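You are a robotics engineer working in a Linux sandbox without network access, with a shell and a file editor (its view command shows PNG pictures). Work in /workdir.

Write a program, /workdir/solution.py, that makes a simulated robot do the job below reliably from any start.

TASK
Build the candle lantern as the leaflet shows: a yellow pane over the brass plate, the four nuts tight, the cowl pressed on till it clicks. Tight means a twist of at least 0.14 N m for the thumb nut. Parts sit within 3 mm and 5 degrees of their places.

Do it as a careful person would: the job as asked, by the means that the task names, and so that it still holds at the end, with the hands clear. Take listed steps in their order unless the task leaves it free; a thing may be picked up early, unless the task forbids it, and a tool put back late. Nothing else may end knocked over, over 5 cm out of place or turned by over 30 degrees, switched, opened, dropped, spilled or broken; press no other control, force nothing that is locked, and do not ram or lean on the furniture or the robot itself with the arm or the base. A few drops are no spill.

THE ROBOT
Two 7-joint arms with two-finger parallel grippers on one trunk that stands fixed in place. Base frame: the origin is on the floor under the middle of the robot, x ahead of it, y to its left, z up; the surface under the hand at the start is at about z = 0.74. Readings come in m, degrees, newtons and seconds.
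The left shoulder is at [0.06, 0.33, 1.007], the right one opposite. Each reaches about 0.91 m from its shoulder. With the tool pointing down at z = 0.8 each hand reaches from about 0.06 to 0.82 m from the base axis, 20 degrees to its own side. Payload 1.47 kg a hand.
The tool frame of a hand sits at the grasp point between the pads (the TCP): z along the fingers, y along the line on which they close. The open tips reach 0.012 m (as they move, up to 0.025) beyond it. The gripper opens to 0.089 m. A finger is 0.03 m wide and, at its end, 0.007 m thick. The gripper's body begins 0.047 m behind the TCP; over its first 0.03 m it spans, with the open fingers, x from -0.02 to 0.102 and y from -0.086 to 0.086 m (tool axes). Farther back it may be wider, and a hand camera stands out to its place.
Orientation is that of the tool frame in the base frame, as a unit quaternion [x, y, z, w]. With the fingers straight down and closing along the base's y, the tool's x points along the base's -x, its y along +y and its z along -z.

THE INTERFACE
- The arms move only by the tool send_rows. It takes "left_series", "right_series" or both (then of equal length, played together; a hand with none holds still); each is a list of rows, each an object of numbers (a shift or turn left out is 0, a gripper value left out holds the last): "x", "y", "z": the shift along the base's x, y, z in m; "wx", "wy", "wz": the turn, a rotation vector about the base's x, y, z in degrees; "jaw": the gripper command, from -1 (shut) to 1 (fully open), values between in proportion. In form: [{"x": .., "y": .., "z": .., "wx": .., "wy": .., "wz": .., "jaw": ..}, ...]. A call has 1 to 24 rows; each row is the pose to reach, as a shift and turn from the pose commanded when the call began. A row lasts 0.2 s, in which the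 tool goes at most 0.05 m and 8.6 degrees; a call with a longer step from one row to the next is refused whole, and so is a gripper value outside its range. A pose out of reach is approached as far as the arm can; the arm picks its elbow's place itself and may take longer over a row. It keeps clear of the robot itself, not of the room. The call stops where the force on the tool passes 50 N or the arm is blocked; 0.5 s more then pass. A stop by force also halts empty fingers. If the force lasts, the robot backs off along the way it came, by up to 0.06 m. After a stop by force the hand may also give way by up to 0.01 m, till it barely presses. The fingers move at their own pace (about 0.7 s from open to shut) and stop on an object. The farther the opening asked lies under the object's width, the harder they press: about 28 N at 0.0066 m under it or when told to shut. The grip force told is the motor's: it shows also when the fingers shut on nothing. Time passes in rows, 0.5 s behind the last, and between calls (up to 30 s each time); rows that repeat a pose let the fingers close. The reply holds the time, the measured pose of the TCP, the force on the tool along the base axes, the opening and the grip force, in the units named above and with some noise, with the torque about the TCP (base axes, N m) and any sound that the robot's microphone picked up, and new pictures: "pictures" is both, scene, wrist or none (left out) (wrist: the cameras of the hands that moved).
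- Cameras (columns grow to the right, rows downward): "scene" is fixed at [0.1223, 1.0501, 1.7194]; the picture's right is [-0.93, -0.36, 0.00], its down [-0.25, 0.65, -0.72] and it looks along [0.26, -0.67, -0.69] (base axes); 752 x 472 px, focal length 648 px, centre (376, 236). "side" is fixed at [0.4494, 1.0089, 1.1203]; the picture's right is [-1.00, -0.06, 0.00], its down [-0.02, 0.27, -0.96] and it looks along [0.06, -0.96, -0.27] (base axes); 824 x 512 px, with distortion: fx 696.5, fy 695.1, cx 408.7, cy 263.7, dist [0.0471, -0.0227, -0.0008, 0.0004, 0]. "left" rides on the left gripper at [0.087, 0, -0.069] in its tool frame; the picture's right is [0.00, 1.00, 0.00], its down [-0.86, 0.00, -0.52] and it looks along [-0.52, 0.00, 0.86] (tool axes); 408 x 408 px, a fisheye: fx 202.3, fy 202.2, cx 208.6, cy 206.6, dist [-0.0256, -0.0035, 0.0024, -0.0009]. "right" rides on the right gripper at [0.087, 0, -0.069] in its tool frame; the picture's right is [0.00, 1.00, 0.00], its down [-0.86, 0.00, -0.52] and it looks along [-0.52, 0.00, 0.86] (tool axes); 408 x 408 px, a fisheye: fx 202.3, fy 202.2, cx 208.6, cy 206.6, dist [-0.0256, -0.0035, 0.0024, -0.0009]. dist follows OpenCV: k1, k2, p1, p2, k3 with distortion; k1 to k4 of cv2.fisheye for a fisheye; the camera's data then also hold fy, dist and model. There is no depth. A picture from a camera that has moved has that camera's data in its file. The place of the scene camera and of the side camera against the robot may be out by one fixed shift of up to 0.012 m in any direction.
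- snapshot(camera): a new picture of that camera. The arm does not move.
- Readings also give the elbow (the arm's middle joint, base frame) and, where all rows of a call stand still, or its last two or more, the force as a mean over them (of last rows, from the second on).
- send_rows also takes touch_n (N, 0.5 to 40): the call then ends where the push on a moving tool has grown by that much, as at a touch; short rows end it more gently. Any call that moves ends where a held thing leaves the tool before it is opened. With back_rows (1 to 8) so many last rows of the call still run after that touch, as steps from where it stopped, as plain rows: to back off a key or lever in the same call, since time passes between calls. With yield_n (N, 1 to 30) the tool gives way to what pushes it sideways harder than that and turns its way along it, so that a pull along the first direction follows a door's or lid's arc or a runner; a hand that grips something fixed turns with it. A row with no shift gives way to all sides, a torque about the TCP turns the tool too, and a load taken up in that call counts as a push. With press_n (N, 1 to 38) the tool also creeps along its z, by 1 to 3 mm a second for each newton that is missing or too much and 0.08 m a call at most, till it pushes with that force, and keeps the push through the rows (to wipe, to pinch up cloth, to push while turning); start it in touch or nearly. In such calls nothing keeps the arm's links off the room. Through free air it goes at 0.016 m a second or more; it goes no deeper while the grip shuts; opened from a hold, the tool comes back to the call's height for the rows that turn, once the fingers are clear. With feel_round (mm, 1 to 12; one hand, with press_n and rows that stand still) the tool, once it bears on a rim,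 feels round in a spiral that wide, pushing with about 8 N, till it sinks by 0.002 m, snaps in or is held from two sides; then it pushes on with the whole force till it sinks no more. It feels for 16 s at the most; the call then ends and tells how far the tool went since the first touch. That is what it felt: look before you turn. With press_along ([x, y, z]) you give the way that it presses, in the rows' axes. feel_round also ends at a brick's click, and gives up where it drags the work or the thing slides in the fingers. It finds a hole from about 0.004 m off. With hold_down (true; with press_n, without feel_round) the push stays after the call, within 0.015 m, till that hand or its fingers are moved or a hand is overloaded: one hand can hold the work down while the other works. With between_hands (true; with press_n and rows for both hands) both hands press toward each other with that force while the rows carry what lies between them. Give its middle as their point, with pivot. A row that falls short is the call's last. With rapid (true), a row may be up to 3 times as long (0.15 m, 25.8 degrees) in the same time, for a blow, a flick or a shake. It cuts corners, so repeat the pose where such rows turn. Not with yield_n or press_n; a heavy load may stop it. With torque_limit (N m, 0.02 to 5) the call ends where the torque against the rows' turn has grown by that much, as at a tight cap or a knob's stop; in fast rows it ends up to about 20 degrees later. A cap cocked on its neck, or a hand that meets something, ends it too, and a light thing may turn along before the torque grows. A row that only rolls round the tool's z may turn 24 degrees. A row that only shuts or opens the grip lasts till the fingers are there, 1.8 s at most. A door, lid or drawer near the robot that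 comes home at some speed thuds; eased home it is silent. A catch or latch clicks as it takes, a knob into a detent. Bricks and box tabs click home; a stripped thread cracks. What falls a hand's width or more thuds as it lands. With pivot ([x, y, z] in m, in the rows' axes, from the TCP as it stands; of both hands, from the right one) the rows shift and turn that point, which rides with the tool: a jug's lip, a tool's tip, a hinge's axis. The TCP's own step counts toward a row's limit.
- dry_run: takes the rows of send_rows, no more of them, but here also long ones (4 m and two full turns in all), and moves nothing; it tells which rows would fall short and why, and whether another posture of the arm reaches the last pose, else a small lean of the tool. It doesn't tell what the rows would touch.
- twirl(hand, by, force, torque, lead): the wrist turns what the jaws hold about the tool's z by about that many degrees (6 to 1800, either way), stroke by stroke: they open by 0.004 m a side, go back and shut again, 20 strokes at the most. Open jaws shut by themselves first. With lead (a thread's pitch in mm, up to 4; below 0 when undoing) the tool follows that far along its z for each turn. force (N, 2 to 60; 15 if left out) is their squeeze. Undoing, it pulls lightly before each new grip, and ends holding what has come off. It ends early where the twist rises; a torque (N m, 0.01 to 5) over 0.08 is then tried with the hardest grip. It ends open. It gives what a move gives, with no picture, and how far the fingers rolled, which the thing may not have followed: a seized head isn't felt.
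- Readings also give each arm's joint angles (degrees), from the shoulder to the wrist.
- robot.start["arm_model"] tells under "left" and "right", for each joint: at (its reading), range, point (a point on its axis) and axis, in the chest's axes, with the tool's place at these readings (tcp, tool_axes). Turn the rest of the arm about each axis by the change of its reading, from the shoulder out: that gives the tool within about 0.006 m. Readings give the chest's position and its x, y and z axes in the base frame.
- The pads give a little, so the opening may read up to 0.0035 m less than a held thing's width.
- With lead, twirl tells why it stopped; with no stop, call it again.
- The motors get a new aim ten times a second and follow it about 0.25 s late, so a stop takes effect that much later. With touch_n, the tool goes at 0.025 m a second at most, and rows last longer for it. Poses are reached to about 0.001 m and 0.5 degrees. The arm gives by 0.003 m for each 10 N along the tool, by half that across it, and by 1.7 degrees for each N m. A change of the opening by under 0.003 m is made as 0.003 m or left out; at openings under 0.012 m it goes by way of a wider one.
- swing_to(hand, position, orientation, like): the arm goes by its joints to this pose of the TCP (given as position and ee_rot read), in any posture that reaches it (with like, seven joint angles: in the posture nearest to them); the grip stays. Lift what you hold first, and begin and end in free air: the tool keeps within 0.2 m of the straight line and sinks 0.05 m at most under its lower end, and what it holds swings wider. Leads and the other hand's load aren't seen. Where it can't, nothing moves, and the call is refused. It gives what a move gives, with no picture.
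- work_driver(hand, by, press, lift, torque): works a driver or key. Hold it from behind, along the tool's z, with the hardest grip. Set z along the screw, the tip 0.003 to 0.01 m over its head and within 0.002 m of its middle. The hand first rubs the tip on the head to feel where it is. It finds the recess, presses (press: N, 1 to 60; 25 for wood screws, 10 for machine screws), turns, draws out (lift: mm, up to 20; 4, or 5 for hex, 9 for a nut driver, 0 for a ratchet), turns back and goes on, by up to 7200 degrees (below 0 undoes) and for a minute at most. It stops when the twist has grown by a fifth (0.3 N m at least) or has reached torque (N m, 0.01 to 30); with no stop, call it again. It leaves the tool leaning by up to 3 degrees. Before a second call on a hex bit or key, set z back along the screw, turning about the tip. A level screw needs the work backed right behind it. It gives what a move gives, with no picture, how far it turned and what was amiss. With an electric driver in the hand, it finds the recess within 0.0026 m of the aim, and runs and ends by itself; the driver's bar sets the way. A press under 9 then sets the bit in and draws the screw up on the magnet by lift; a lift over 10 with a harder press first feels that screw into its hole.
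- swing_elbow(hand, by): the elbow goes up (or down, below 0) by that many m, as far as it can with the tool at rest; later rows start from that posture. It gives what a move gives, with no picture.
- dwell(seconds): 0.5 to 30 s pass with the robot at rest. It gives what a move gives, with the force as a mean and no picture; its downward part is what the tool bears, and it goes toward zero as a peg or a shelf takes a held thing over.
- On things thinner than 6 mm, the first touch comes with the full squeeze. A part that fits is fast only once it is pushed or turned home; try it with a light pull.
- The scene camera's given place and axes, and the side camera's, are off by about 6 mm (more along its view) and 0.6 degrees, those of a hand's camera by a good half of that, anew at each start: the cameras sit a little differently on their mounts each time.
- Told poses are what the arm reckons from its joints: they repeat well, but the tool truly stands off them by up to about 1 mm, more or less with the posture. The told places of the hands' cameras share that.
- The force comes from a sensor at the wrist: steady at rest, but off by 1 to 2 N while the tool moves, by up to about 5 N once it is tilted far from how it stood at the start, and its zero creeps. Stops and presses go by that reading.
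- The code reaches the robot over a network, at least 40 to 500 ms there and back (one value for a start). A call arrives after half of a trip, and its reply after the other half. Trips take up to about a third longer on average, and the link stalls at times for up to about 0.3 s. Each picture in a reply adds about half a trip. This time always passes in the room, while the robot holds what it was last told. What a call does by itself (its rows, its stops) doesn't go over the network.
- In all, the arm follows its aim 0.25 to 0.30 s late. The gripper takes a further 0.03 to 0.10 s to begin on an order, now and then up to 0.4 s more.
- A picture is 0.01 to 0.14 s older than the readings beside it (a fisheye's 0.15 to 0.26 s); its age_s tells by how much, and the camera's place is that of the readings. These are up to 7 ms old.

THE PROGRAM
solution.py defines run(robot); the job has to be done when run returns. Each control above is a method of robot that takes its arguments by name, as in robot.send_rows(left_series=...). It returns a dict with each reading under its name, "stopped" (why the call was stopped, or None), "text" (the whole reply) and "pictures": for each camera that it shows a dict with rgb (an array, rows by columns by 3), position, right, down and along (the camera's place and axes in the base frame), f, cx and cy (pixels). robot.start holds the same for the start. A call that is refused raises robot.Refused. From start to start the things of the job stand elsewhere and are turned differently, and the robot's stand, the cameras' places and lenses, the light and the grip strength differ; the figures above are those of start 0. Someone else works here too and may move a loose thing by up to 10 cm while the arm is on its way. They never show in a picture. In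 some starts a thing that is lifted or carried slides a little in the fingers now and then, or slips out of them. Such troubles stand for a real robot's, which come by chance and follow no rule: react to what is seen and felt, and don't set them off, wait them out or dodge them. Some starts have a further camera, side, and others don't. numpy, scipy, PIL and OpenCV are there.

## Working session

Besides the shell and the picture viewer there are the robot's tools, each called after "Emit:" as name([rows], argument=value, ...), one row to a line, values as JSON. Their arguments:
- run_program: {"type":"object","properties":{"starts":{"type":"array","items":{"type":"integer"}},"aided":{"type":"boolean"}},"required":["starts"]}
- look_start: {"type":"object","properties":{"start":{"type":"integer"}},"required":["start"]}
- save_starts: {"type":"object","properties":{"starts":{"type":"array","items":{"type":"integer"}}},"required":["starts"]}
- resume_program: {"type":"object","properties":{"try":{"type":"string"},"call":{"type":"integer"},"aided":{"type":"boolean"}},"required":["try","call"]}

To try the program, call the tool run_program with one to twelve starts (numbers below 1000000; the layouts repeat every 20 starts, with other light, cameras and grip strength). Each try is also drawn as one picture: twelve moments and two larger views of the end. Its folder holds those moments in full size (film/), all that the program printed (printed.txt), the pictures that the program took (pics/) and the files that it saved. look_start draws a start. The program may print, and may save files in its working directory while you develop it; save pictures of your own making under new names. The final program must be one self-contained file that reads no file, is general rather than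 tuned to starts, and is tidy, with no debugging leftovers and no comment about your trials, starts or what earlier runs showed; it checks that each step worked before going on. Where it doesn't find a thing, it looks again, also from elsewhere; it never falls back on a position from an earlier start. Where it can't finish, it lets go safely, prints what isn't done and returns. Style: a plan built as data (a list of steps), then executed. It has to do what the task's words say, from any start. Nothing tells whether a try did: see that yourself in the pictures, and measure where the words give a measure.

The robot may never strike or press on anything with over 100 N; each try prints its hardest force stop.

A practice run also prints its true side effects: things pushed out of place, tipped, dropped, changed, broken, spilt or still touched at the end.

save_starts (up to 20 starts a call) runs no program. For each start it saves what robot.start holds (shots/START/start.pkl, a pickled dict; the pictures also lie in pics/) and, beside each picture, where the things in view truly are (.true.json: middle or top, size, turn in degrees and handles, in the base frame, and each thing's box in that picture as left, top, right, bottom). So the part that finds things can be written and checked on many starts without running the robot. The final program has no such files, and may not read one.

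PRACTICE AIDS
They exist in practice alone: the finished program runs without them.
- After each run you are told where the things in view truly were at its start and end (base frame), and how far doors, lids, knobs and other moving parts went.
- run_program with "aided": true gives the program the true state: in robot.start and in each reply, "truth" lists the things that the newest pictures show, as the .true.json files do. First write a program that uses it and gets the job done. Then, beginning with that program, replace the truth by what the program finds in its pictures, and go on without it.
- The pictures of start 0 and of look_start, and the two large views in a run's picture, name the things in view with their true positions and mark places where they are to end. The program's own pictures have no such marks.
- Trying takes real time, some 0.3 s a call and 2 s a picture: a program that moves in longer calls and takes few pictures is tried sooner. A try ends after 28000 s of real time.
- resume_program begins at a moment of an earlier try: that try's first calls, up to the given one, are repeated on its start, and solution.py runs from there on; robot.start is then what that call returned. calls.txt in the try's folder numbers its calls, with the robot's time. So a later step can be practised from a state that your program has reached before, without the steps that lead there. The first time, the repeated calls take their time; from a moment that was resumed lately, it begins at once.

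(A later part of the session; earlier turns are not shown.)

```bash
cd /workdir && cat src/f_hand.py src/g_bench.py
```

```text
# ---------------------------------------------------------------------------
# A hand: its moves, its fingers and its camera
# ---------------------------------------------------------------------------

OPEN, TOUCH = 0.089, 3.5
WRIST_HEIGHT, WRIST_OFFSET = 0.247, 0.076
EASY_REACH, FULL_REACH, NEAR_REACH = 0.625, 0.643, 0.17
OTHER_ARM = 0.27        # how near a hand can come to the other arm's shoulder, seen from above
OWN_COLUMN = 0.215      # how near the wrist can come to its own shoulder, on a level with it, unless the elbow swings out
ROLL_LIMIT = 155.0
MOUNT = pose(0.0867, 0, -0.069) @ turn([0, -31.14, 0]) @ pose(yaw=90)


def jaw_for(width):
    return min(1.0, 2 * width / OPEN - 1)


class Trouble(Exception):
    """A step did not work; it may be tried again."""


class Lost(Trouble):
    """A part is not where it was thought to be; spot is where to look for it first."""

    def __init__(self, message, part=None, spot=None):
        super().__init__(message)
        self.part, self.spot = part, part.middle if part and spot is None else spot


class OutOfReach(Trouble):
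    """The arm falls short of a pose."""


class Hand:
    def __init__(self, robot, name):
        self.robot, self.name = robot, name
        self.side = 1 if name == "left" else -1
        start = robot.start
        self.shoulder = np.add(start["chest position"], start["arm_model"][name]["point"][0])
        self.mount = Unknown(MOUNT, 4 * MM, 0.4)
        self.held, self.span, self.heard = None, 0.0, ""       # span is the width of what it holds
        self.read(start)

    def read(self, reply):
        def reading(key):
            return reply[f"{self.name}_{key}"]

        self.tool = compose(Rotation.from_quat(reading("ee_rot")).as_matrix(), reading("position"))
        self.aim = self.tool
        self.gap, self.joints, self.elbow = reading("finger_gap"), reading("joint angles"), np.array(reading("elbow"))
        self.force, self.torque = np.array(reading("contact_force")), np.array(reading("wrist_torque"))
        self.reply, self.stopped = reply, reply["stopped"]
        self.heard += str(reply.get("heard", ""))
        if reply.get("heard"): dbg("heard", reply["heard"])  # dev
        if self.held and (self.gap < 0.5 * self.span or "left the tool" in (self.stopped or "")):
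            dbg("DROP", self.held.kind.name, self.gap, self.tool[:3, 3])
            part, self.held = self.held, None
            raise Lost(f"the {part.kind.name} slipped out of the fingers", part, self.tool[:3, 3])

    @property
    def wrist(self):
        """The last joint's angle, which grows as the hand turns anticlockwise."""
        return self.side * self.joints[6]

    def look(self):
        picture = self.robot.snapshot(camera=self.name)["pictures"][self.name]
        axes = Rotation.from_matrix(np.c_[picture["right"], picture["down"], picture["along"]]).as_matrix()
        self.tool = compose(axes @ MOUNT[:3, :3].T, self.tool[:3, 3])
        load = [(self.held.shape, self.tool @ self.held.value)] if self.held else []
        return View(picture, self.tool, self.mount, self.gap, load)

    def hanging(self, tool=None):
        """How far the fingertips or what they hold reach below the TCP."""
        up = (self.tool if tool is None else tool)[2, :3]
        points = gripper_shape(0.02).corners()
        if self.held:
            points = np.vstack([points, apply(self.held.value, self.held.shape.corners())])
        return -(points @ up).min()

    def bearing(self, tool):
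        return math.degrees(math.atan2(tool[1, 3] - self.shoulder[1], tool[0, 3] - self.shoulder[0]))

    def roll(self, tool):
        """The last joint's angle from the middle of its range, with the arm in one upright plane."""
        return wrap(yaw_of(tool) - self.bearing(tool) + 180.0)

    def stretch(self, tool):
        """The distance from the shoulder to the wrist."""
        flange = tool[:3, 3] - WRIST_HEIGHT * tool[:3, 2] - self.shoulder
        outward = flange - tool[:3, 2] * (flange @ tool[:3, 2])
        return float(np.linalg.norm(flange - WRIST_OFFSET * unit(outward)))

    def reaches(self, tool, limit=FULL_REACH):
        free = tool[0, 3] > NEAR_REACH and math.dist(tool[:2, 3], self.shoulder[:2] * [1, -1]) > OTHER_ARM
        cramped = np.linalg.norm((drawn_back(tool, WRIST_HEIGHT)[:3, 3] - self.shoulder) * [1, 1, 2]) < OWN_COLUMN
        return free and not cramped and self.stretch(tool) < limit and abs(self.roll(tool)) < ROLL_LIMIT

    def within_reach(self, tool):
        """The pose, drawn towards the shoulder if it is too far out."""
        return shifted(tool, *(1.1 * max(0.0, self.stretch(tool) - EASY_REACH) * unit(self.shoulder - tool[:3, 3])[:2]))

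    def send(self, path, jaw=None, **options):
        """One call through the poses of path. Rows count from the commanded pose, so that is kept track of."""
        rows = []
        for goal in path:
            row = dict(zip(("x", "y", "z", "wx", "wy", "wz"), np.concatenate(difference(goal, self.aim)).tolist()))
            rows.append(row if jaw is None else dict(row, jaw=jaw))
        self.read(self.robot.send_rows(**{self.name + "_series": rows}, **options))
        goal = at_height(path[-1], self.tool[2, 3]) if self.stopped and "touch_n" in options else path[-1]
        shift, rotation = difference(self.tool, goal)
        if "press_n" not in options and np.linalg.norm(shift) < 2 * MM and np.linalg.norm(rotation) < 1.0:
            self.aim = compose(turn(0.15 * rotation)[:3, :3] @ goal[:3, :3], goal[:3, 3] + 0.15 * shift)

    def line(self, start, goal, pace):
        """Poses from start to goal, turning the way that keeps the last joint off its ends."""
        begin = self.bearing(start) - 180.0 + self.wrist + wrap(self.roll(start) - self.wrist)
        end = self.bearing(goal) - 180.0 + self.roll(goal)
        if abs(wrap(end - begin)) < 3.0:
            end = begin + wrap(end - begin)
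        first, last = (pose(yaw=-yaw) @ compose(tool[:3, :3], 0.0) for yaw, tool in ((begin, start), (end, goal)))
        lean, shift = difference(last, first)[1], goal[:3, 3] - start[:3, 3]
        count = max(1, math.ceil(max(np.linalg.norm(shift) / pace, math.hypot(end - begin, *lean) / 8.0)))
        return [pose(*(start[:3, 3] + share * shift), begin + share * (end - begin)) @ turn(share * lean) @ first
                for share in np.arange(1, count + 1) / count]

    def move(self, goal, pace=0.04, jaw=None, aloft=False):
        """Go straight to goal through free air and come to rest there; aloft says that there is room all round."""
        for attempt in range(10):
            if attempt == 7 and aloft:
                self.swing(goal)
                dbg("NOTE swung", self.name, np.round(self.joints), self.tool[:3, 3], goal[:3, 3])
            path = self.line(self.aim, goal, pace)
            self.send(path[:12] + path[-1:] * (len(path) <= 12), jaw)
            stopped = self.stopped
            if stopped or len(path) > 4 or abs(self.elbow[1]) > 0.5:
                self.mend_posture(aloft and not stopped)
            if stopped:
                raise Trouble(f"the {self.name} hand was {stopped}")
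            shift, rotation = difference(goal, self.tool)
            if np.linalg.norm(shift) < 2.5 * MM and np.linalg.norm(rotation) < 1.2:
                return
        raise OutOfReach(f"the {self.name} hand does not get to {np.round(goal[:3, 3], 3)}")

    def swing(self, goal):
        """Go to goal by the joints if there is a way, ending with the elbow up."""
        posture = [-self.side * self.bearing(goal), 5.0, 0.0, 110.0, 0.0, 65.0, self.side * self.roll(goal)]
        orientation = Rotation.from_matrix(goal[:3, :3]).as_quat().tolist()
        with contextlib.suppress(self.robot.Refused):
            self.read(self.robot.swing_to(hand=self.name, position=goal[:3, 3].tolist(), orientation=orientation, like=posture))

    def mend_posture(self, aloft):
        """Bring the elbow back up when it has wandered to one side, and the upper arm back when it has rolled round."""
        aside = pose(yaw=self.bearing(self.tool))[:3, 1] @ (self.elbow - self.shoulder)
        if abs(aside) > 0.06 and abs(self.joints[2]) < 75:
            with contextlib.suppress(self.robot.Refused):
                self.read(self.robot.swing_elbow(hand=self.name, by=0.2))
        if aloft and (abs(self.joints[2]) > 40 or self.joints[3] < 10) and lean_of(self.aim) < 30:
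            self.send([shifted(self.aim, z=0.03)] * 2)
            self.swing(self.aim)
            dbg("unwound", self.name, np.round(self.joints), self.tool[:3, 3], self.stopped)

    def open(self, width=OPEN):
        self.send([self.aim], jaw=jaw_for(width))

    def shut(self):
        self.send([self.aim] * 2, jaw=-1.0)

    def twist(self, angle, pace, **options):
        """Roll about the tool's axis, clockwise as seen from behind."""
        count = max(1, math.ceil(abs(angle) / pace))
        self.send([self.aim @ pose(yaw=angle * row / count) for row in range(1, count + 1)], **options)

    def feel(self, radius):
        """Press lightly and feel round for a hole; returns how far the hand sank from the first touch."""
        self.send([self.aim] * 2, press_n=5, feel_round=radius / MM)
        dbg("felt", say(self.reply))
        return -self.reply.get(f"the {self.name} tool went since the first touch", [0, 0, 0])[2]

    def settle(self, goal, points):
        """Come to rest at goal so that points of the tool frame are well over where they belong.

        Each approach ends with another small error, so it is repeated until the error is small enough.
        """
        for attempt in range(16):
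            misses = (apply(self.tool, points) - apply(goal, points))[:, :2]
            if np.linalg.norm(misses, axis=1).max() < (0.25 + 0.025 * attempt) * MM:
                break
            twisted = (np.linalg.norm(misses - misses.mean(0), axis=1).max() > 0.2 * MM
                       or np.linalg.norm(difference(goal, self.tool)[1]) > 0.45)
            centred = goal[:3, 3] + (goal[:3, :3] - self.tool[:3, :3]) @ points.mean(0)
            aim = goal if twisted else compose(self.aim[:3, :3], centred)
            self.send([shifted(aim, z=0.01) @ pose(yaw=2.0 * twisted), aim, aim])
        dbg("settled", attempt, np.linalg.norm(misses, axis=1).max() * 1000, difference(goal, self.tool)[1])

    def creep(self, path, touch):
        """Follow the path until a touch."""
        for first in range(0, len(path), 23):
            self.send(path[first:first + 23] + path[-1:] * (len(path) <= first + 23), touch_n=touch)
            if self.stopped:
                return

    def advance(self, goal, pace):
        """Go to goal along the fingers, until a touch; returns by how much the hand falls short."""
        self.creep(self.line(self.aim, goal, pace), TOUCH)
        return (inverse(self.tool) @ goal)[2, 3]

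    def lower(self, legs, touch):
        """Go straight down until a touch; legs lists (height of the TCP to reach, length of a row)."""
        heights = [self.aim[2, 3]]
        for height, pace in legs:
            if height < heights[-1]:
                heights += list(np.linspace(heights[-1], height, math.ceil((heights[-1] - height) / pace) + 1)[1:])
        self.creep([at_height(self.aim, height) for height in heights[1:] or heights], touch)


# ---------------------------------------------------------------------------
# The bench: what is where, moving over it, and looking
# ---------------------------------------------------------------------------

PARK = (0.28, 0.5, 1.05)
SURVEY = {"left": [(0.36, 0.44, -45), (0.54, 0.42, -135), (0.54, 0.20, 135), (0.36, 0.24, 45)],
          "right": [(0.36, -0.38, 45), (0.54, -0.36, 135), (0.54, -0.14, -135), (0.36, -0.12, -45)]}
SURVEY_HEIGHT = 1.0
KIT = (BASE, FRAME, HOOD, CANDLE, POST, TEAL_PANE, YELLOW_PANE, DISH, COWL, NUT)


def area_around(point, radius):
    middle = np.clip(point[:2], *SEARCH_AREA)
    return np.clip(middle - radius, *SEARCH_AREA), np.clip(middle + radius, *SEARCH_AREA)


class Bench:
    def __init__(self, robot):
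        self.robot = robot
        self.hands = [Hand(robot, "left"), Hand(robot, "right")]
        self.parts, self.base = [], None
        self.table = SEARCH_AREA
        self.field = None       # an outline round the kit as it was laid out

    def standing(self, *without):
        return [part for part in self.parts if not part.held and part not in without]

    def lantern(self):
        return [part for part in self.parts if part.seat is not None]

    def loose(self, *kinds):
        return [part for part in self.standing() if part.kind in kinds and part.seat is None]

    def scene(self, *without):
        return scene_of(self.standing(*without))

    # Moving

    def clearance(self, tool, gap, *without):
        """The room between the gripper and the table or the things on it, up to 30 mm."""
        gripper = gripper_shape(gap)
        corners = apply(tool, gripper.corners())
        room = [0.03, 20 * (corners[:, 2].min() - TABLE_HEIGHT)]
        for part in self.standing(*without):
            if min(room) < 0:
                break
            if part.kind is LEAFLET:
                room.append(part.shape.distance(apply(inverse(part.value), corners)).min() - 8 * MM)
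            elif apart(part.value, tool) < 0.35:
                local = apply(inverse(tool) @ part.value, part.cloud)
                room.append(gripper.distance(local[np.hypot(local[:, 0], local[:, 1]) < 0.14]).min(initial=1.0))
                if corners[:, 2].min() < part.top and room[-1] < 0.07:
                    room.append(part.shape.distance(apply(inverse(part.value), corners)).min())
        return min(room)

    def travel_height(self, below=0.025):
        """The height of the TCP at which what hangs this far below it clears everything."""
        tops = [part.top for part in self.standing() if part.kind is not LEAFLET]
        return max(tops + [TABLE_HEIGHT + 0.1]) + 0.03 + below

    def cost(self, hand, tool, gap, below, *without):
        """How awkward it is to come down to this pose, at the last along the fingers; infinite if it cannot be done."""
        near = drawn_back(tool, 0.05)
        above = at_height(near, max(tool[2, 3], self.travel_height(below)))
        if not (hand.reaches(tool) and hand.reaches(above)):
            return math.inf
        room = math.inf
        for stage in (tool, near, above):
            room = min(room, self.clearance(stage, gap, *without))
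            if room < 0.6 * MM:
                return math.inf
        roll = abs(hand.roll(tool)) / 120
        return 0.01 / room + 0.2 * roll + roll ** 4 + max(0.0, hand.stretch(above) - 0.6) / 0.02 + lean_of(tool) / 10

    def other(self, hand):
        return self.hands[hand is self.hands[0]]

    def rise(self, hand):
        height = self.travel_height(hand.hanging())
        if hand.tool[2, 3] < height - 3 * MM:
            hand.move(at_height(hand.aim, height))

    def travel(self, hand, goal, jaw=None):
        """Bring the hand to where it is over goal and clear of everything, with the other hand out of the way."""
        self.park(self.other(hand))
        self.cross(hand, at_height(goal, max(self.travel_height(hand.hanging(goal)), goal[2, 3])), jaw)

    def cross(self, hand, goal, jaw=None):
        """Go over everything to goal. A hand that leans far is only turned while upright, or its wrist would flip."""
        self.rise(hand)
        if lean_of(hand.aim) > 30 and abs(wrap(yaw_of(goal) - yaw_of(hand.aim))) > 10:
            hand.move(hand.within_reach(unleaned(hand.aim)))
        if lean_of(goal) > 30 and abs(wrap(yaw_of(goal) - yaw_of(hand.aim))) > 10:
            hand.move(hand.within_reach(unleaned(goal)), jaw=jaw, aloft=True)
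        hand.move(goal, jaw=jaw, aloft=True)

    def park(self, hand):
        goal = downward(PARK[0], hand.side * PARK[1], PARK[2], 180)
        if apart(hand.tool, goal) > 0.02:
            self.cross(hand, goal)

    # Looking

    def survey(self):
        """Pictures of the whole table, from both hands."""
        views = []
        for hand in self.hands:
            for x, y, yaw in SURVEY[hand.name]:
                self.travel(hand, downward(x, y, SURVEY_HEIGHT, yaw), jaw=1.0)
                views.append(hand.look())
        return views

    def look_from(self, spot, bearing, distance):
        """A picture of spot from this side of it, as a list that is empty if no hand gets there."""
        eye = spot[:2] + distance * pose(yaw=bearing)[:2, 0]
        hands = [hand for hand in self.hands if hand.held] or sorted(self.hands, key=lambda hand: math.dist(hand.tool[:2, 3], eye))
        for hand, swivel in itertools.product(hands, (0, 35, -35)):
            tool = downward(*eye, self.travel_height(hand.hanging()), bearing + 180 + swivel) @ pose(-MOUNT[0, 3])
            if hand.reaches(tool, EASY_REACH) and math.dist(tool[:2, 3], hand.shoulder[:2]) > 0.2 and self.clearance(tool, OPEN) > 0.02:
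                with contextlib.suppress(OutOfReach):
                    self.travel(hand, tool, None if hand.held else 1.0)
                    return [hand.look()]
        return []

    def look_around(self, spot, distance=0.14, first=180):
        """Pictures of spot from all sides, or from where the hands are if they get to none."""
        views = [view for bearing in SIDES for view in self.look_from(spot, first + bearing, distance)]
        return views or [hand.look() for hand in self.hands]

    def refine(self, views, parts, extra=(), reaches=(5.0, 3.0, 1.5, 1.0)):
        unknowns = [view.slack for view in views] + list(extra)
        fit([(view, parts) for view in views], unknowns, self.scene(*parts), reaches)

    def find_kit(self):
        """Find every part, and with their help how the cameras sit on the hands."""
        for hand in reversed(self.hands):
            hand.swing(downward(0.36, hand.side * 0.44, PARK[2], 180))
        views, mounts = self.survey(), [hand.mount for hand in self.hands]
        self.parts = find_leaflet(views)
        large = []
        for kind in KIT[:4]:
            likely = (Part(kind, place) for _, place in candidates(views, kind, TABLE_HEIGHT, SEARCH_AREA))
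            large += itertools.islice((part for part in likely if not part.overlaps(self.parts + large)), 1)
        for part in large:
            part.rest(4 * MM, 5)
        self.refine(views, large, mounts, (8.0, 6.0, 4.0, 2.5, 1.5))
        self.table = find_table(views)
        self.find_missing(views)
        for part in self.loose(*KIT):
            part.rest(4 * MM, 5)
        self.refine(views, self.loose(*KIT), mounts, (3.0, 1.5, 1.0))
        dbg("mounts", *[offset_from(MOUNT, mount.value) * S6 for mount in mounts])
        self.parts = find_leaflet(views) + self.loose(*KIT)
        for bearing in (180, 270, 0, 90):
            if self.missing():
                views = views + [view for y in (0.4, 0.05, -0.3) for view in self.look_from(np.array([0.46, y]), bearing, 0.12)]
                self.find_missing(views)
        if self.missing():
            raise Trouble("not found: " + ", ".join(kind.name for kind in self.missing()))
        self.place_racks()
        corners = np.vstack([apply(part.value, part.shape.corners()) for part in self.parts if part.kind is not LEAFLET])
        self.field = cv2.convexHull(corners[:, :2].astype(np.float32))
        for post in self.loose(POST):
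            self.find_grooves(views, post)

    def missing(self):
        """The kind of each part that is not accounted for."""
        return [kind for kind in KIT for _ in range(kind.count - sum(part.kind is kind for part in self.parts))]

    def find_missing(self, views):
        for kind in dict.fromkeys(self.missing()):
            self.parts += recognise(views, kind, self.standing(), self.missing().count(kind), self.table)

    def place_racks(self):
        """The racks are under the posts and the panes."""
        for rack, kinds, across in ((POST_RACK, (POST,), 0), (PANE_RACK, PANES, 90)):
            spots = np.array([part.value[:2, 3] for part in self.loose(*kinds)])
            along = np.linalg.svd(spots - spots.mean(0))[2][0]
            yaw = math.degrees(math.atan2(along[1], along[0])) + across
            self.parts.append(Part(rack, pose(*spots.mean(0), TABLE_HEIGHT, yaw)))

    def find_grooves(self, views, post):
        """Turn the post's frame to where the pictures show its grooves; returns how clearly they do."""
        scores = groove_scores(views, post, self.scene(post))
        post.value = post.value @ pose(yaw=SIDES[scores.argmax()])
        dbg("grooves", scores)
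        return np.diff(np.sort(scores))[-1]

    def find_plate(self, views):
        """Turn the base's frame so that the brass plate is on its -y side, or opposite, which serves as well."""
        tried = set()
        while True:
            scores = plate_scores(views, self.base, self.scene(self.base))
            on_x, on_y = scores[::2].max(), scores[1::2].max()
            dbg("plate", scores * 100)
            if abs(on_x - on_y) > 0.02 and (max(on_x, on_y) > 0.015 or min(on_x, on_y) < -0.015):
                break
            if len(tried) == 4:
                raise Trouble("the brass plate is not to be seen")
            side = max(set(range(4)) - tried, key=lambda side: scores[side])
            tried.add(side)
            views = views + self.look_from(self.base.middle, yaw_of(self.base.value) + SIDES[side], HALF + 0.14)
        if on_x > on_y:
            self.move_lantern(self.base.value @ pose(yaw=90))

    def move_lantern(self, place):
        for part in self.lantern():
            part.value = place @ part.seat

    def sight_lantern(self, views):
        """Follow the lantern as a whole, then let each of its parts settle; returns whether it is there."""
        parts, back = self.lantern(), inverse(self.base.value)
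        shape = Shape()
        for part in parts:
            shape.add(part.shape, back @ part.value)
        level = pose(*self.base.value[:2, 3], TABLE_HEIGHT, yaw_of(self.base.value))
        whole = Body(shape, level, (3 * MM, 3 * MM, 0.2 * MM), (*LEVEL, 3))
        others, slacks = self.scene(*parts) + views[-1].load, [view.slack for view in views]
        fit([(view, [whole]) for view in views], slacks, others, (6.0, 4.0, 2.5, 1.5))
        if whole.support < 0.5:
            dbg("LANTERN LOST", whole)
            return False
        for part in parts:
            part.value = whole.value @ part.seat
            play, tilt, twist = (0.05, 0.02, 0.05) if part is self.base else (0.5, 0.35, 1.5) if part.kind is POST else (0.7, 0.05, 0.7)
            part.expect(np.array([play, play, 0.3]) * MM, (tilt, tilt, twist))
        fit([(view, parts) for view in views], slacks, others, (2.0, 1.5, 1.0))
        dbg("lantern", self.base, round(whole.support, 2))
        return True

    def seek_lantern(self):
        """Find the lantern again after it has been moved."""
        slab = next((part for part in self.lantern() if part.kind is FRAME), self.base)
        for distance in (0.14, 0.22):
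            old, views = self.base.value, self.look_around(self.base.middle, distance)
            area = area_around(self.base.middle, distance + 0.1)
            for _, place in candidates(views, slab.kind, TABLE_HEIGHT + slab.seat[2, 3], area)[:4]:
                yaw = yaw_of(old) + wrap(yaw_of(place) - yaw_of(old), 90)
                self.move_lantern(pose(*place[:2, 3], TABLE_HEIGHT, yaw))
                if self.sight_lantern(views):
                    return
            self.move_lantern(old)
        raise Trouble("the lantern is not to be found")

    def review(self, views, area):
        """Bring what is known about the things in the area up to date, and forget those that are no longer there."""
        def shown(part):
            return np.all((area[0] < part.middle[:2]) & (part.middle[:2] < area[1])) and len(best_views(views, part)) > 1

        if self.base and shown(self.base) and not self.sight_lantern(views):
            self.seek_lantern()
        for part in filter(shown, self.loose(*KIT)):
            if polish(views, part, self.scene(part), 3 * MM) < LIKELY or part.support < 0.4:
                dbg("gone", part)
                self.parts.remove(part)

    def seek(self, spot):
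        """Look round spot, and then over the whole table, until every part is accounted for."""
        for area in ([] if spot is None else [area_around(spot, 0.2)]) + [self.table]:
            views = self.survey() if area is self.table else self.look_around(spot)
            self.review(views, area)
            for kind in self.missing():
                part = hunt(views, kind, self.standing(), area, self.table)
                if part.rating > 0.1:
                    closer = part.views[:4] + self.look_around(part.middle, 0.11, 135)
                    part = hunt(closer, kind, self.standing(), area_around(part.middle, 0.1), self.table, [part.value])
                    self.parts += [part] if part.rating > 0.38 else []
            for post in self.loose(POST):
                self.find_grooves(post.views, post)
            if not self.missing():
                return
```

```bash
cd /workdir && sed -n 1,330p src/h_builder.py
```

```text
# ---------------------------------------------------------------------------
# Handling the parts
# ---------------------------------------------------------------------------

MEETING = np.array([0.43, -0.1, 0.98])      # where one hand gives a part to the other
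STROKE = 150.0          # how far the wrist rolls to either side of its middle
PITCH = 0.8 * MM
TWIST = 0.145           # N m: a nut that holds this much at rest is tight
HOLD = 7.0              # N: the push that keeps the lantern from turning with a nut


def tactics(kind):
    """For each attempt at fitting a part: where to set it down (mm, mm, degrees from the aim), and whether to feel round."""
    if kind in PANES:
        return [([(0, 0, 0), (0, 0.7, 0), (0, -0.7, 0), (0, 0, 1), (0, 0, -1), (2, 0, 0), (-2, 0, 0)], False)] * 2
    near, wide = ([(0, 0, 0)] + [(x, y, 0) for x, y in polygon(radius, sides=6)[[3, 0, 2, 5, 4, 1]]] for radius in (0.8, 1.4))
    feeling = (near[:2], True)
    if kind in (POST, HOOD):
        return [feeling] * 4
    return [feeling] * (kind is COWL) + [(near, False), (wide, False), feeling, feeling]


@dataclass
class Seat:
    """Where a part belongs, in the base's frame."""
    kind: Kind
    place: np.ndarray
    entry: float            # the height of its foot where it first meets the lantern
    host: Kind = BASE       # the sort of part that takes it
    proud: float = 0.0      # how far above its place it comes to rest if it is only set on
    push: float = 0.0       # the force that clicks it home from there

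    def places(self):
        return [self.place @ pose(yaw=yaw) for yaw in np.arange(0, 360, self.kind.period or 30)]


@dataclass
class Way:
    """How a part gets from where it is to a place."""
    cost: float
    hand: Hand = None
    grip: Grip = None
    index: int = 0


class Builder(Bench):
    def __init__(self, robot):
        super().__init__(robot)
        self.barred = []    # a hand and a pose, for each grip that has failed
        self.dragged = []   # where a part lay and which way it was pulled, for each pull

    # Choosing

    def reach_cost(self, hand, part, grip, *without):
        tool = part.value @ grip.place
        if lean_of(tool) > MOST_LEAN or any(other is hand and np.allclose(tool[:3, :3], barred[:3, :3], atol=0.15)
                                            and math.dist(tool[:3, 3], barred[:3, 3]) < 8 * MM for other, barred in self.barred):
            return math.inf
        return grip.doubt + self.cost(hand, tool, grip.width + grip.room, max(0.025, grip.place[2, 3]), part, *without)

    def ways(self, part, places, leans=(0,)):
        """The best way to take the part to one of places."""
        best = Way(math.inf)
        for hand in self.hands:
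            placing = {}
            for grip in (grip for lean in leans for grip in part.kind.grips(lean)):
                cost = self.reach_cost(hand, part, grip)
                for index, tool in enumerate(place @ grip.place for place in places if cost < best.cost):
                    key = (np.round(tool, 4) + 0.0).tobytes()
                    if key not in placing:
                        placing[key] = self.cost(hand, tool, grip.width + 10 * MM, grip.place[2, 3], part)
                    if cost + placing[key] < best.cost:
                        best = Way(cost + placing[key], hand, grip, index)
        return best

    def any_way(self, part, grips, *without):
        """The best of these ways to take hold of a part, however it lies; its frame is flipped to suit."""
        best, values = Way(math.inf), [part.value @ flip for flip in part.kind.flips]
        for grip, index, hand in itertools.product([*part.kind.grips(), *grips], range(len(values)), self.hands):
            part.value = values[index]
            if grip.doubt + lean_of(part.value @ grip.place) / 10 < best.cost:
                best = min(best, Way(self.reach_cost(hand, part, grip, *without), hand, grip, index), key=lambda way: way.cost)
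        part.value = values[best.index]
        return best

    def free_spots(self, part, radius, near):
        """Places on the table for the part, those with the most room and nearest to near first."""
        spots = [spot for spot in np.mgrid[0.28:0.69:0.015, -0.3:0.46:0.015].reshape(2, -1).T
                 if cv2.pointPolygonTest(self.field, tuple(spot), True) > radius]
        things = np.vstack([apply(other.value, other.cloud[other.cloud[:, 2] < 0.1][::3])[:, :2] for other in self.standing(part)])
        room = np.array([np.linalg.norm(things - spot, axis=1).min() for spot in spots]) - radius
        rating = np.minimum(room, 0.06) - 0.05 * np.linalg.norm(spots - near[:2], axis=1)
        return [pose(*spots[i], TABLE_HEIGHT) for i in np.argsort(-rating) if room[i] > 0.012]

    def occupant(self, seat):
        return next((part for part in self.lantern() if part.kind is seat.kind and apart(part.seat, seat.place) < 5 * MM), None)

    # Picking up and putting down

    def sight(self, views, part, spread):
        """Fit the part to pictures taken on the way to it."""
        if part.seat is not None:
            if not self.sight_lantern(views):
                raise Lost("the lantern is not where it was", spot=part.middle)
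            return
        before = part.middle
        part.rest(spread, spread / MM, 0.5 * MM)
        self.refine(views, [part], reaches=(7.0, 4.0, 2.5, 1.5, 1.0))
        share = cover(views[-1:], part, self.scene(part))
        dbg("sight", part, round(share, 2), (part.middle - before) * 1000)
        if not (part.support > 0.4 and share > 0.1 and part.support + share > 0.9):
            raise Lost(f"the {part.kind.name} is not where it was", part, before)

    def look_beside(self, hand, tool, distance, jaw=None):
        """A picture from over this pose of the tool, but to one side, so that the fingers do not hide what is there."""
        tools = [at_height(unleaned(tool), self.travel_height()) @ pose(0, side * distance) for side in (1, -1)]
        tool = min(tools, key=lambda tool: (not hand.reaches(tool), self.clearance(tool, OPEN) < 0.01, abs(hand.stretch(tool) - 0.4)))
        self.travel(hand, hand.within_reach(tool), jaw)
        return hand.look()

    def reach_for(self, hand, part, grip):
        """Bring the open fingers round the part, looking twice on the way."""
        flat = part.kind in PANES and grip.width < 5 * MM       # the camera will see it edge on
        depth = tip_reach(grip.width) - apply(inverse(grip.place), part.shape.corners())[:, 2].min()

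        def short_of_it(distance):
            return drawn_back(part.value @ grip.place, distance)

        views = [self.look_beside(hand, short_of_it(0.0), 0.1 if flat else 0.04, jaw_for(grip.width + grip.room))]
        self.sight(views, part, 4 * MM)
        self.travel(hand, short_of_it(depth + 0.02))
        hand.lower([(short_of_it(depth + 0.02)[2, 3], 0.01)], TOUCH)
        views.append(hand.look())
        self.sight(views, part, MM if flat else 2 * MM)
        if part.kind is POST and not part.astray:
            before = part.value
            self.find_grooves(part.views + views, part)
            if not np.allclose(part.value, before):
                raise Trouble("the post's grooves face another way")
        hand.move(short_of_it(depth + 0.012), 0.01)
        if hand.advance(short_of_it(0.0), 0.01) > 2.5 * MM:
            hand.move(short_of_it(depth + 0.012), 0.01)
            raise Lost(f"the fingers met something on the way to the {part.kind.name}", part)

    def grasp(self, hand, part, grip):
        hand.shut()
        dbg("shut", hand.gap, hand.force)
        if abs(hand.gap + 0.5 * MM - grip.width) > min(3 * MM, 0.5 * grip.width):
            hand.open(grip.width + grip.room)
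            raise Lost(f"the {part.kind.name} is not between the fingers", part, hand.tool[:3, 3])

    def take(self, hand, part, grip, place):
        """Shut the fingers on the part, which is at place; the pads centre it and square it up."""
        self.grasp(hand, part, grip)
        off = offset_from(hand.tool, place @ grip.place) * [1, 0, 1, 0, 1, 0]
        part.grasp = part.value = nudged(np.eye(4), off) @ inverse(grip.place)
        part.held, hand.held, hand.span = True, part, grip.width

    def pick(self, way, part):
        hand, tool, astray = way.hand, part.value @ way.grip.place, part.astray
        try:
            self.reach_for(hand, part, way.grip)
            self.take(hand, part, way.grip, part.value)
        except Trouble as trouble:
            if astray or isinstance(trouble, OutOfReach):
                self.barred.append((hand, tool))
            raise
        dbg("LIFT", part.kind.name, hand.reply["t"], hand.tool[:3, 3])
        hand.move(drawn_back(hand.aim, 0.02), 0.007)
        self.rise(hand)

    def release(self, hand):
        part = hand.held
        part.value, part.held, hand.held = hand.tool @ part.value, False, None
        hand.open(hand.span + 10 * MM)

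    def put_down(self, hand, goal):
        """Set the held part on the table, where it stands if the tool is at goal and it has not slid."""
        part = hand.held
        self.travel(hand, goal)
        hand.lower([(goal[2, 3] + 0.025, 0.01), (goal[2, 3] - 8 * MM, 1.5 * MM)], TOUCH)
        dbg("put down, short", (hand.tool[2, 3] - goal[2, 3]) * 1000)
        if not hand.stopped or hand.tool[2, 3] - goal[2, 3] > 0.04:
            raise Trouble(f"the {part.kind.name} does not come down on the table")
        self.release(hand)
        part.value = goal @ part.grasp
        if hand.span < 4 * MM:      # a pane on its edge is steadied till the fingers are off it
            hand.open(hand.span + 3 * MM)
            dbg("NOTE steadied", hand.gap * 1000, hand.force)
            hand.move(drawn_back(hand.aim, 0.05), 0.007)
        self.rise(hand)
        self.seek(part.middle)

    def set_aside(self, hand):
        """Stand the held part on a free spot; if the grip does not allow that, lay it there."""
        part = hand.held
        place = np.eye(4) if can_stand(inverse(part.grasp), hand.span) else laid(part.kind, FLIP @ part.grasp, [])
        tool, points = place @ inverse(part.grasp), apply(place, part.cloud)
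        lowest = min(points[:, 2].min(), apply(tool, gripper_shape(hand.span + 0.02).corners())[:, 2].min() - 0.2 * MM)
        tool, points = shifted(tool, *-points.mean(0)[:2], -lowest), points - points.mean(0)
        for spot in self.free_spots(part, 0.85 * np.hypot(*points[:, :2].T).max(), hand.tool[:3, 3]):
            goals = [spot @ pose(yaw=yaw) @ tool for yaw in range(0, 360, 30)]
            costs = [self.cost(hand, goal, hand.span + 0.02, tool[2, 3]) for goal in goals]
            if min(costs) < 4 + lean_of(tool) / 10:
                return self.put_down(hand, goals[np.argmin(costs)])
        raise Trouble(f"there is no room for the {part.kind.name}")

    def relay(self, part, suits, turns):
        """Set the part down elsewhere on the table, at a spot that suits what is to follow."""
        for spot in self.free_spots(part, 0.85 * np.hypot(*part.cloud[:, :2].T).max(), part.middle):
            places = [spot @ pose(yaw=yaw_of(part.value) + yaw) for yaw in turns]
            if suits(places[0]):
                way = self.ways(part, places)
                if way.cost > 4:
                    way = self.ways(part, places, (0, 12, -12, 24, -24))
                if way.hand:
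                    dbg("RELAY", part.kind.name, way.hand.name, way.cost, lean_of(way.grip.place), spot[:2, 3])
                    self.pick(way, part)
                    return self.put_down(way.hand, places[way.index] @ inverse(part.grasp))
        if not self.retrieve(part):
            raise Trouble(f"the {part.kind.name} cannot be brought within reach")

    # Putting a fallen part back on its feet

    def hand_over(self, giver):
        """Give a part that is held by its side or its foot to the other hand, which takes it from its top."""
        part, kind, taker = giver.held, giver.held.kind, self.other(giver)
        lean = 90 if tilt_of(part.value) < 45 else 45

        def leaned(hand, yaw):
            return turn([-hand.side * lean, 0, 0]) @ downward(0, 0, 0, hand.side * yaw)

        tool, part.value = next((leaned(giver, yaw), part.value @ flip) for yaw in (90, 180, -90) for flip in kind.flips
                                if (leaned(giver, yaw) @ part.value @ flip)[:3, 2] @ leaned(taker, 0)[:3, 2] < -0.9
                                and inverse(part.value @ flip)[2, 3] < kind.centre[2] + 3 * MM)
        self.travel(giver, shifted(tool, *(MEETING - apply(tool @ part.value, UP * kind.waist))))
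        place, camera = giver.tool @ part.value, leaned(taker, 90 if lean == 90 else -90)[:3, 0] + [0.05, 0, 0]
        grip = max(kind.grips(above=kind.waist + 1.2 * MM), key=lambda grip: (place @ grip.place)[:3, 0] @ camera)
        goal, empty = place @ grip.place, taker
        self.cross(taker, drawn_back(goal, 0.12), jaw_for(grip.width + 8 * MM))
        try:
            taker.move(drawn_back(goal, kind.height - kind.waist + 0.01), 0.02)
            taker.advance(drawn_back(goal, 6 * MM), 5 * MM)
            taker.advance(goal, MM)
            dbg("NOTE over", kind.name, (inverse(taker.tool) @ goal)[2, 3] * 1000, taker.force, bool(taker.stopped))
            if taker.stopped:
                taker.send([drawn_back(taker.aim, MM)] * 2)
            self.take(taker, part, grip, place)
            giver.held, empty = None, giver
            giver.open(giver.span + 10 * MM)
        finally:
            empty.move(drawn_back(empty.aim, 0.12), 0.02)
            self.park(empty)
        return taker

    def pulls(self, part):
        """Shifts along the table by which the part gains room and at most brushes past things, the best first."""
        own, middle = apply(part.value, part.cloud), part.middle
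        things = np.vstack([apply(other.value, other.cloud) for other in self.standing(part)])
        things = things[np.linalg.norm(things - middle, axis=1) < 0.28]
        higher, low = things[:, 2] > own[:, 2:] + 2 * MM, things[:, 2] < TABLE_HEIGHT + 0.04

        def room(spot):
            free = (np.linalg.norm(things[:, :2] - spot[:2], axis=1) + 0.04 * low).min(initial=0.11)
            return min(free, 0.2 + cv2.pointPolygonTest(self.field, tuple(spot[:2]), True), *(spot[:2] - self.table[0]))

        gains = []
        for along, across in (pose(yaw=heading)[:3, :2].T for heading in ROUND):
            if any(math.dist(spot, middle) < 8 * MM and way @ along > 0.8 for spot, way in self.dragged):
                continue
            ahead, aside = (things @ axis - (own @ axis)[:, None] for axis in (along, across))
            met = np.where(higher & (ahead > 0) & (np.abs(aside) < 2 * MM), ahead, np.inf).min(0)
            squarely = 1 - np.abs(aside.max(0) + aside.min(0)) / np.ptp(own @ across)
            for length in np.arange(0.02, 0.17, 0.02):
                gain = room(middle + length * along) - room(middle) - 0.1 * length - 0.08 * squarely[met < length].max(initial=0)
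                if gain > -0.03:
                    there = Part(part.kind, shifted(part.value, *(length * along)))
                    gains.append((gain + 0.3 / max(6.0, self.any_way(there, part.kind.odd_grips, part).cost), length * along))
        return [shift for gain, shift in sorted(gains, key=lambda pair: -pair[0]) if gain > 0]

    def drag(self, part):
        """Pull a part into the open with the shut fingertips pressing on it; returns whether there was a way to."""
        points, normals = part.shape.surface
        tops = apply(part.value, 0.7 * points + 0.3 * (part.kind.centre + normals * ((points - part.kind.centre) * normals).sum(1)[:, None]))
        tops = tops[normals @ part.value[2, :3] > 0.6][:16]
        tools = [downward(*top, yaw) @ turn([0, lean, 0]) @ pose(0.015 * np.sign(lean), 0, -tip_reach(0.0))
                 for top in tops for yaw in range(0, 360, 30) for lean in (0, 20, -20, 35, -35)]
        ways = [(self.cost(hand, tool, 0.0, 0.025, part) + 100 * math.dist(apply(tool, UP * tip_reach(0.0)), part.middle), hand, tool)
                for tool in tools for hand in self.hands]
        ways = sorted((way for way in ways if way[0] < math.inf), key=lambda way: way[0])[:60]
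        shifts = self.pulls(part)[:16]
        for shift, (_, hand, tool) in itertools.product(shifts + [0.4 * shift for shift in shifts], ways):
            path = [shifted(tool, *(share * shift)) for share in np.linspace(-0.15, 1, 24).clip(0)]
            if hand.reaches(path[-1]) and all(self.clearance(stage, 0.0, part) > 2 * MM for stage in path[:2:-2]):
                dbg("NOTE drag", part, hand.name, shift * 1000, round(lean_of(tool)))
                self.dragged.append((part.middle, unit(shift)))
                self.travel(hand, drawn_back(tool, 0.03), jaw=-1.0)
                hand.lower([(drawn_back(tool, 0.03)[2, 3], 0.01)], TOUCH)
                push = max(0.0, hand.force[2]) + 5.0
                if not hand.stopped and hand.advance(drawn_back(tool, -3 * MM), 2 * MM) < 0.012:
                    hand.send([stage @ inverse(tool) @ hand.aim for stage in path], press_n=push, press_along=[0, 0, -1])
                dbg("NOTE dragged", hand.force, (hand.tool[:3, 3] - tool[:3, 3]) * 1000)
                self.rise(hand)
                self.parts.remove(part)
                self.seek(part.middle + shift)
                return True
        return False

    def retrieve(self, part):
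        """Get the part into the open, and onto its feet if the grip allows; returns whether there was a way to."""
        way = self.any_way(part, [*part.kind.odd_grips, *part.kind.pinches])
        if not way.hand:
            return self.drag(part)
        dbg("NOTE retrieve", part, way.cost, way.hand.name, "odd" if way.grip in part.kind.odd_grips else "", round(tilt_of(way.grip.place)), round(lean_of(part.value @ way.grip.place)))
        self.pick(way, part)
        self.set_aside(self.hand_over(way.hand) if way.grip in part.kind.odd_grips else way.hand)
        return True

    def tidy(self):
        """Stand the parts that have fallen over, or onto something, on the table again; the highest first."""
        for _ in range(8):
            fallen = sorted((part for part in self.loose(*KIT) if part.astray), key=lambda part: -part.middle[2])
            if not any(self.retrieve(part) for part in fallen):
                return

    # Fitting a part to the lantern

    def sight_held(self, view, part):
```

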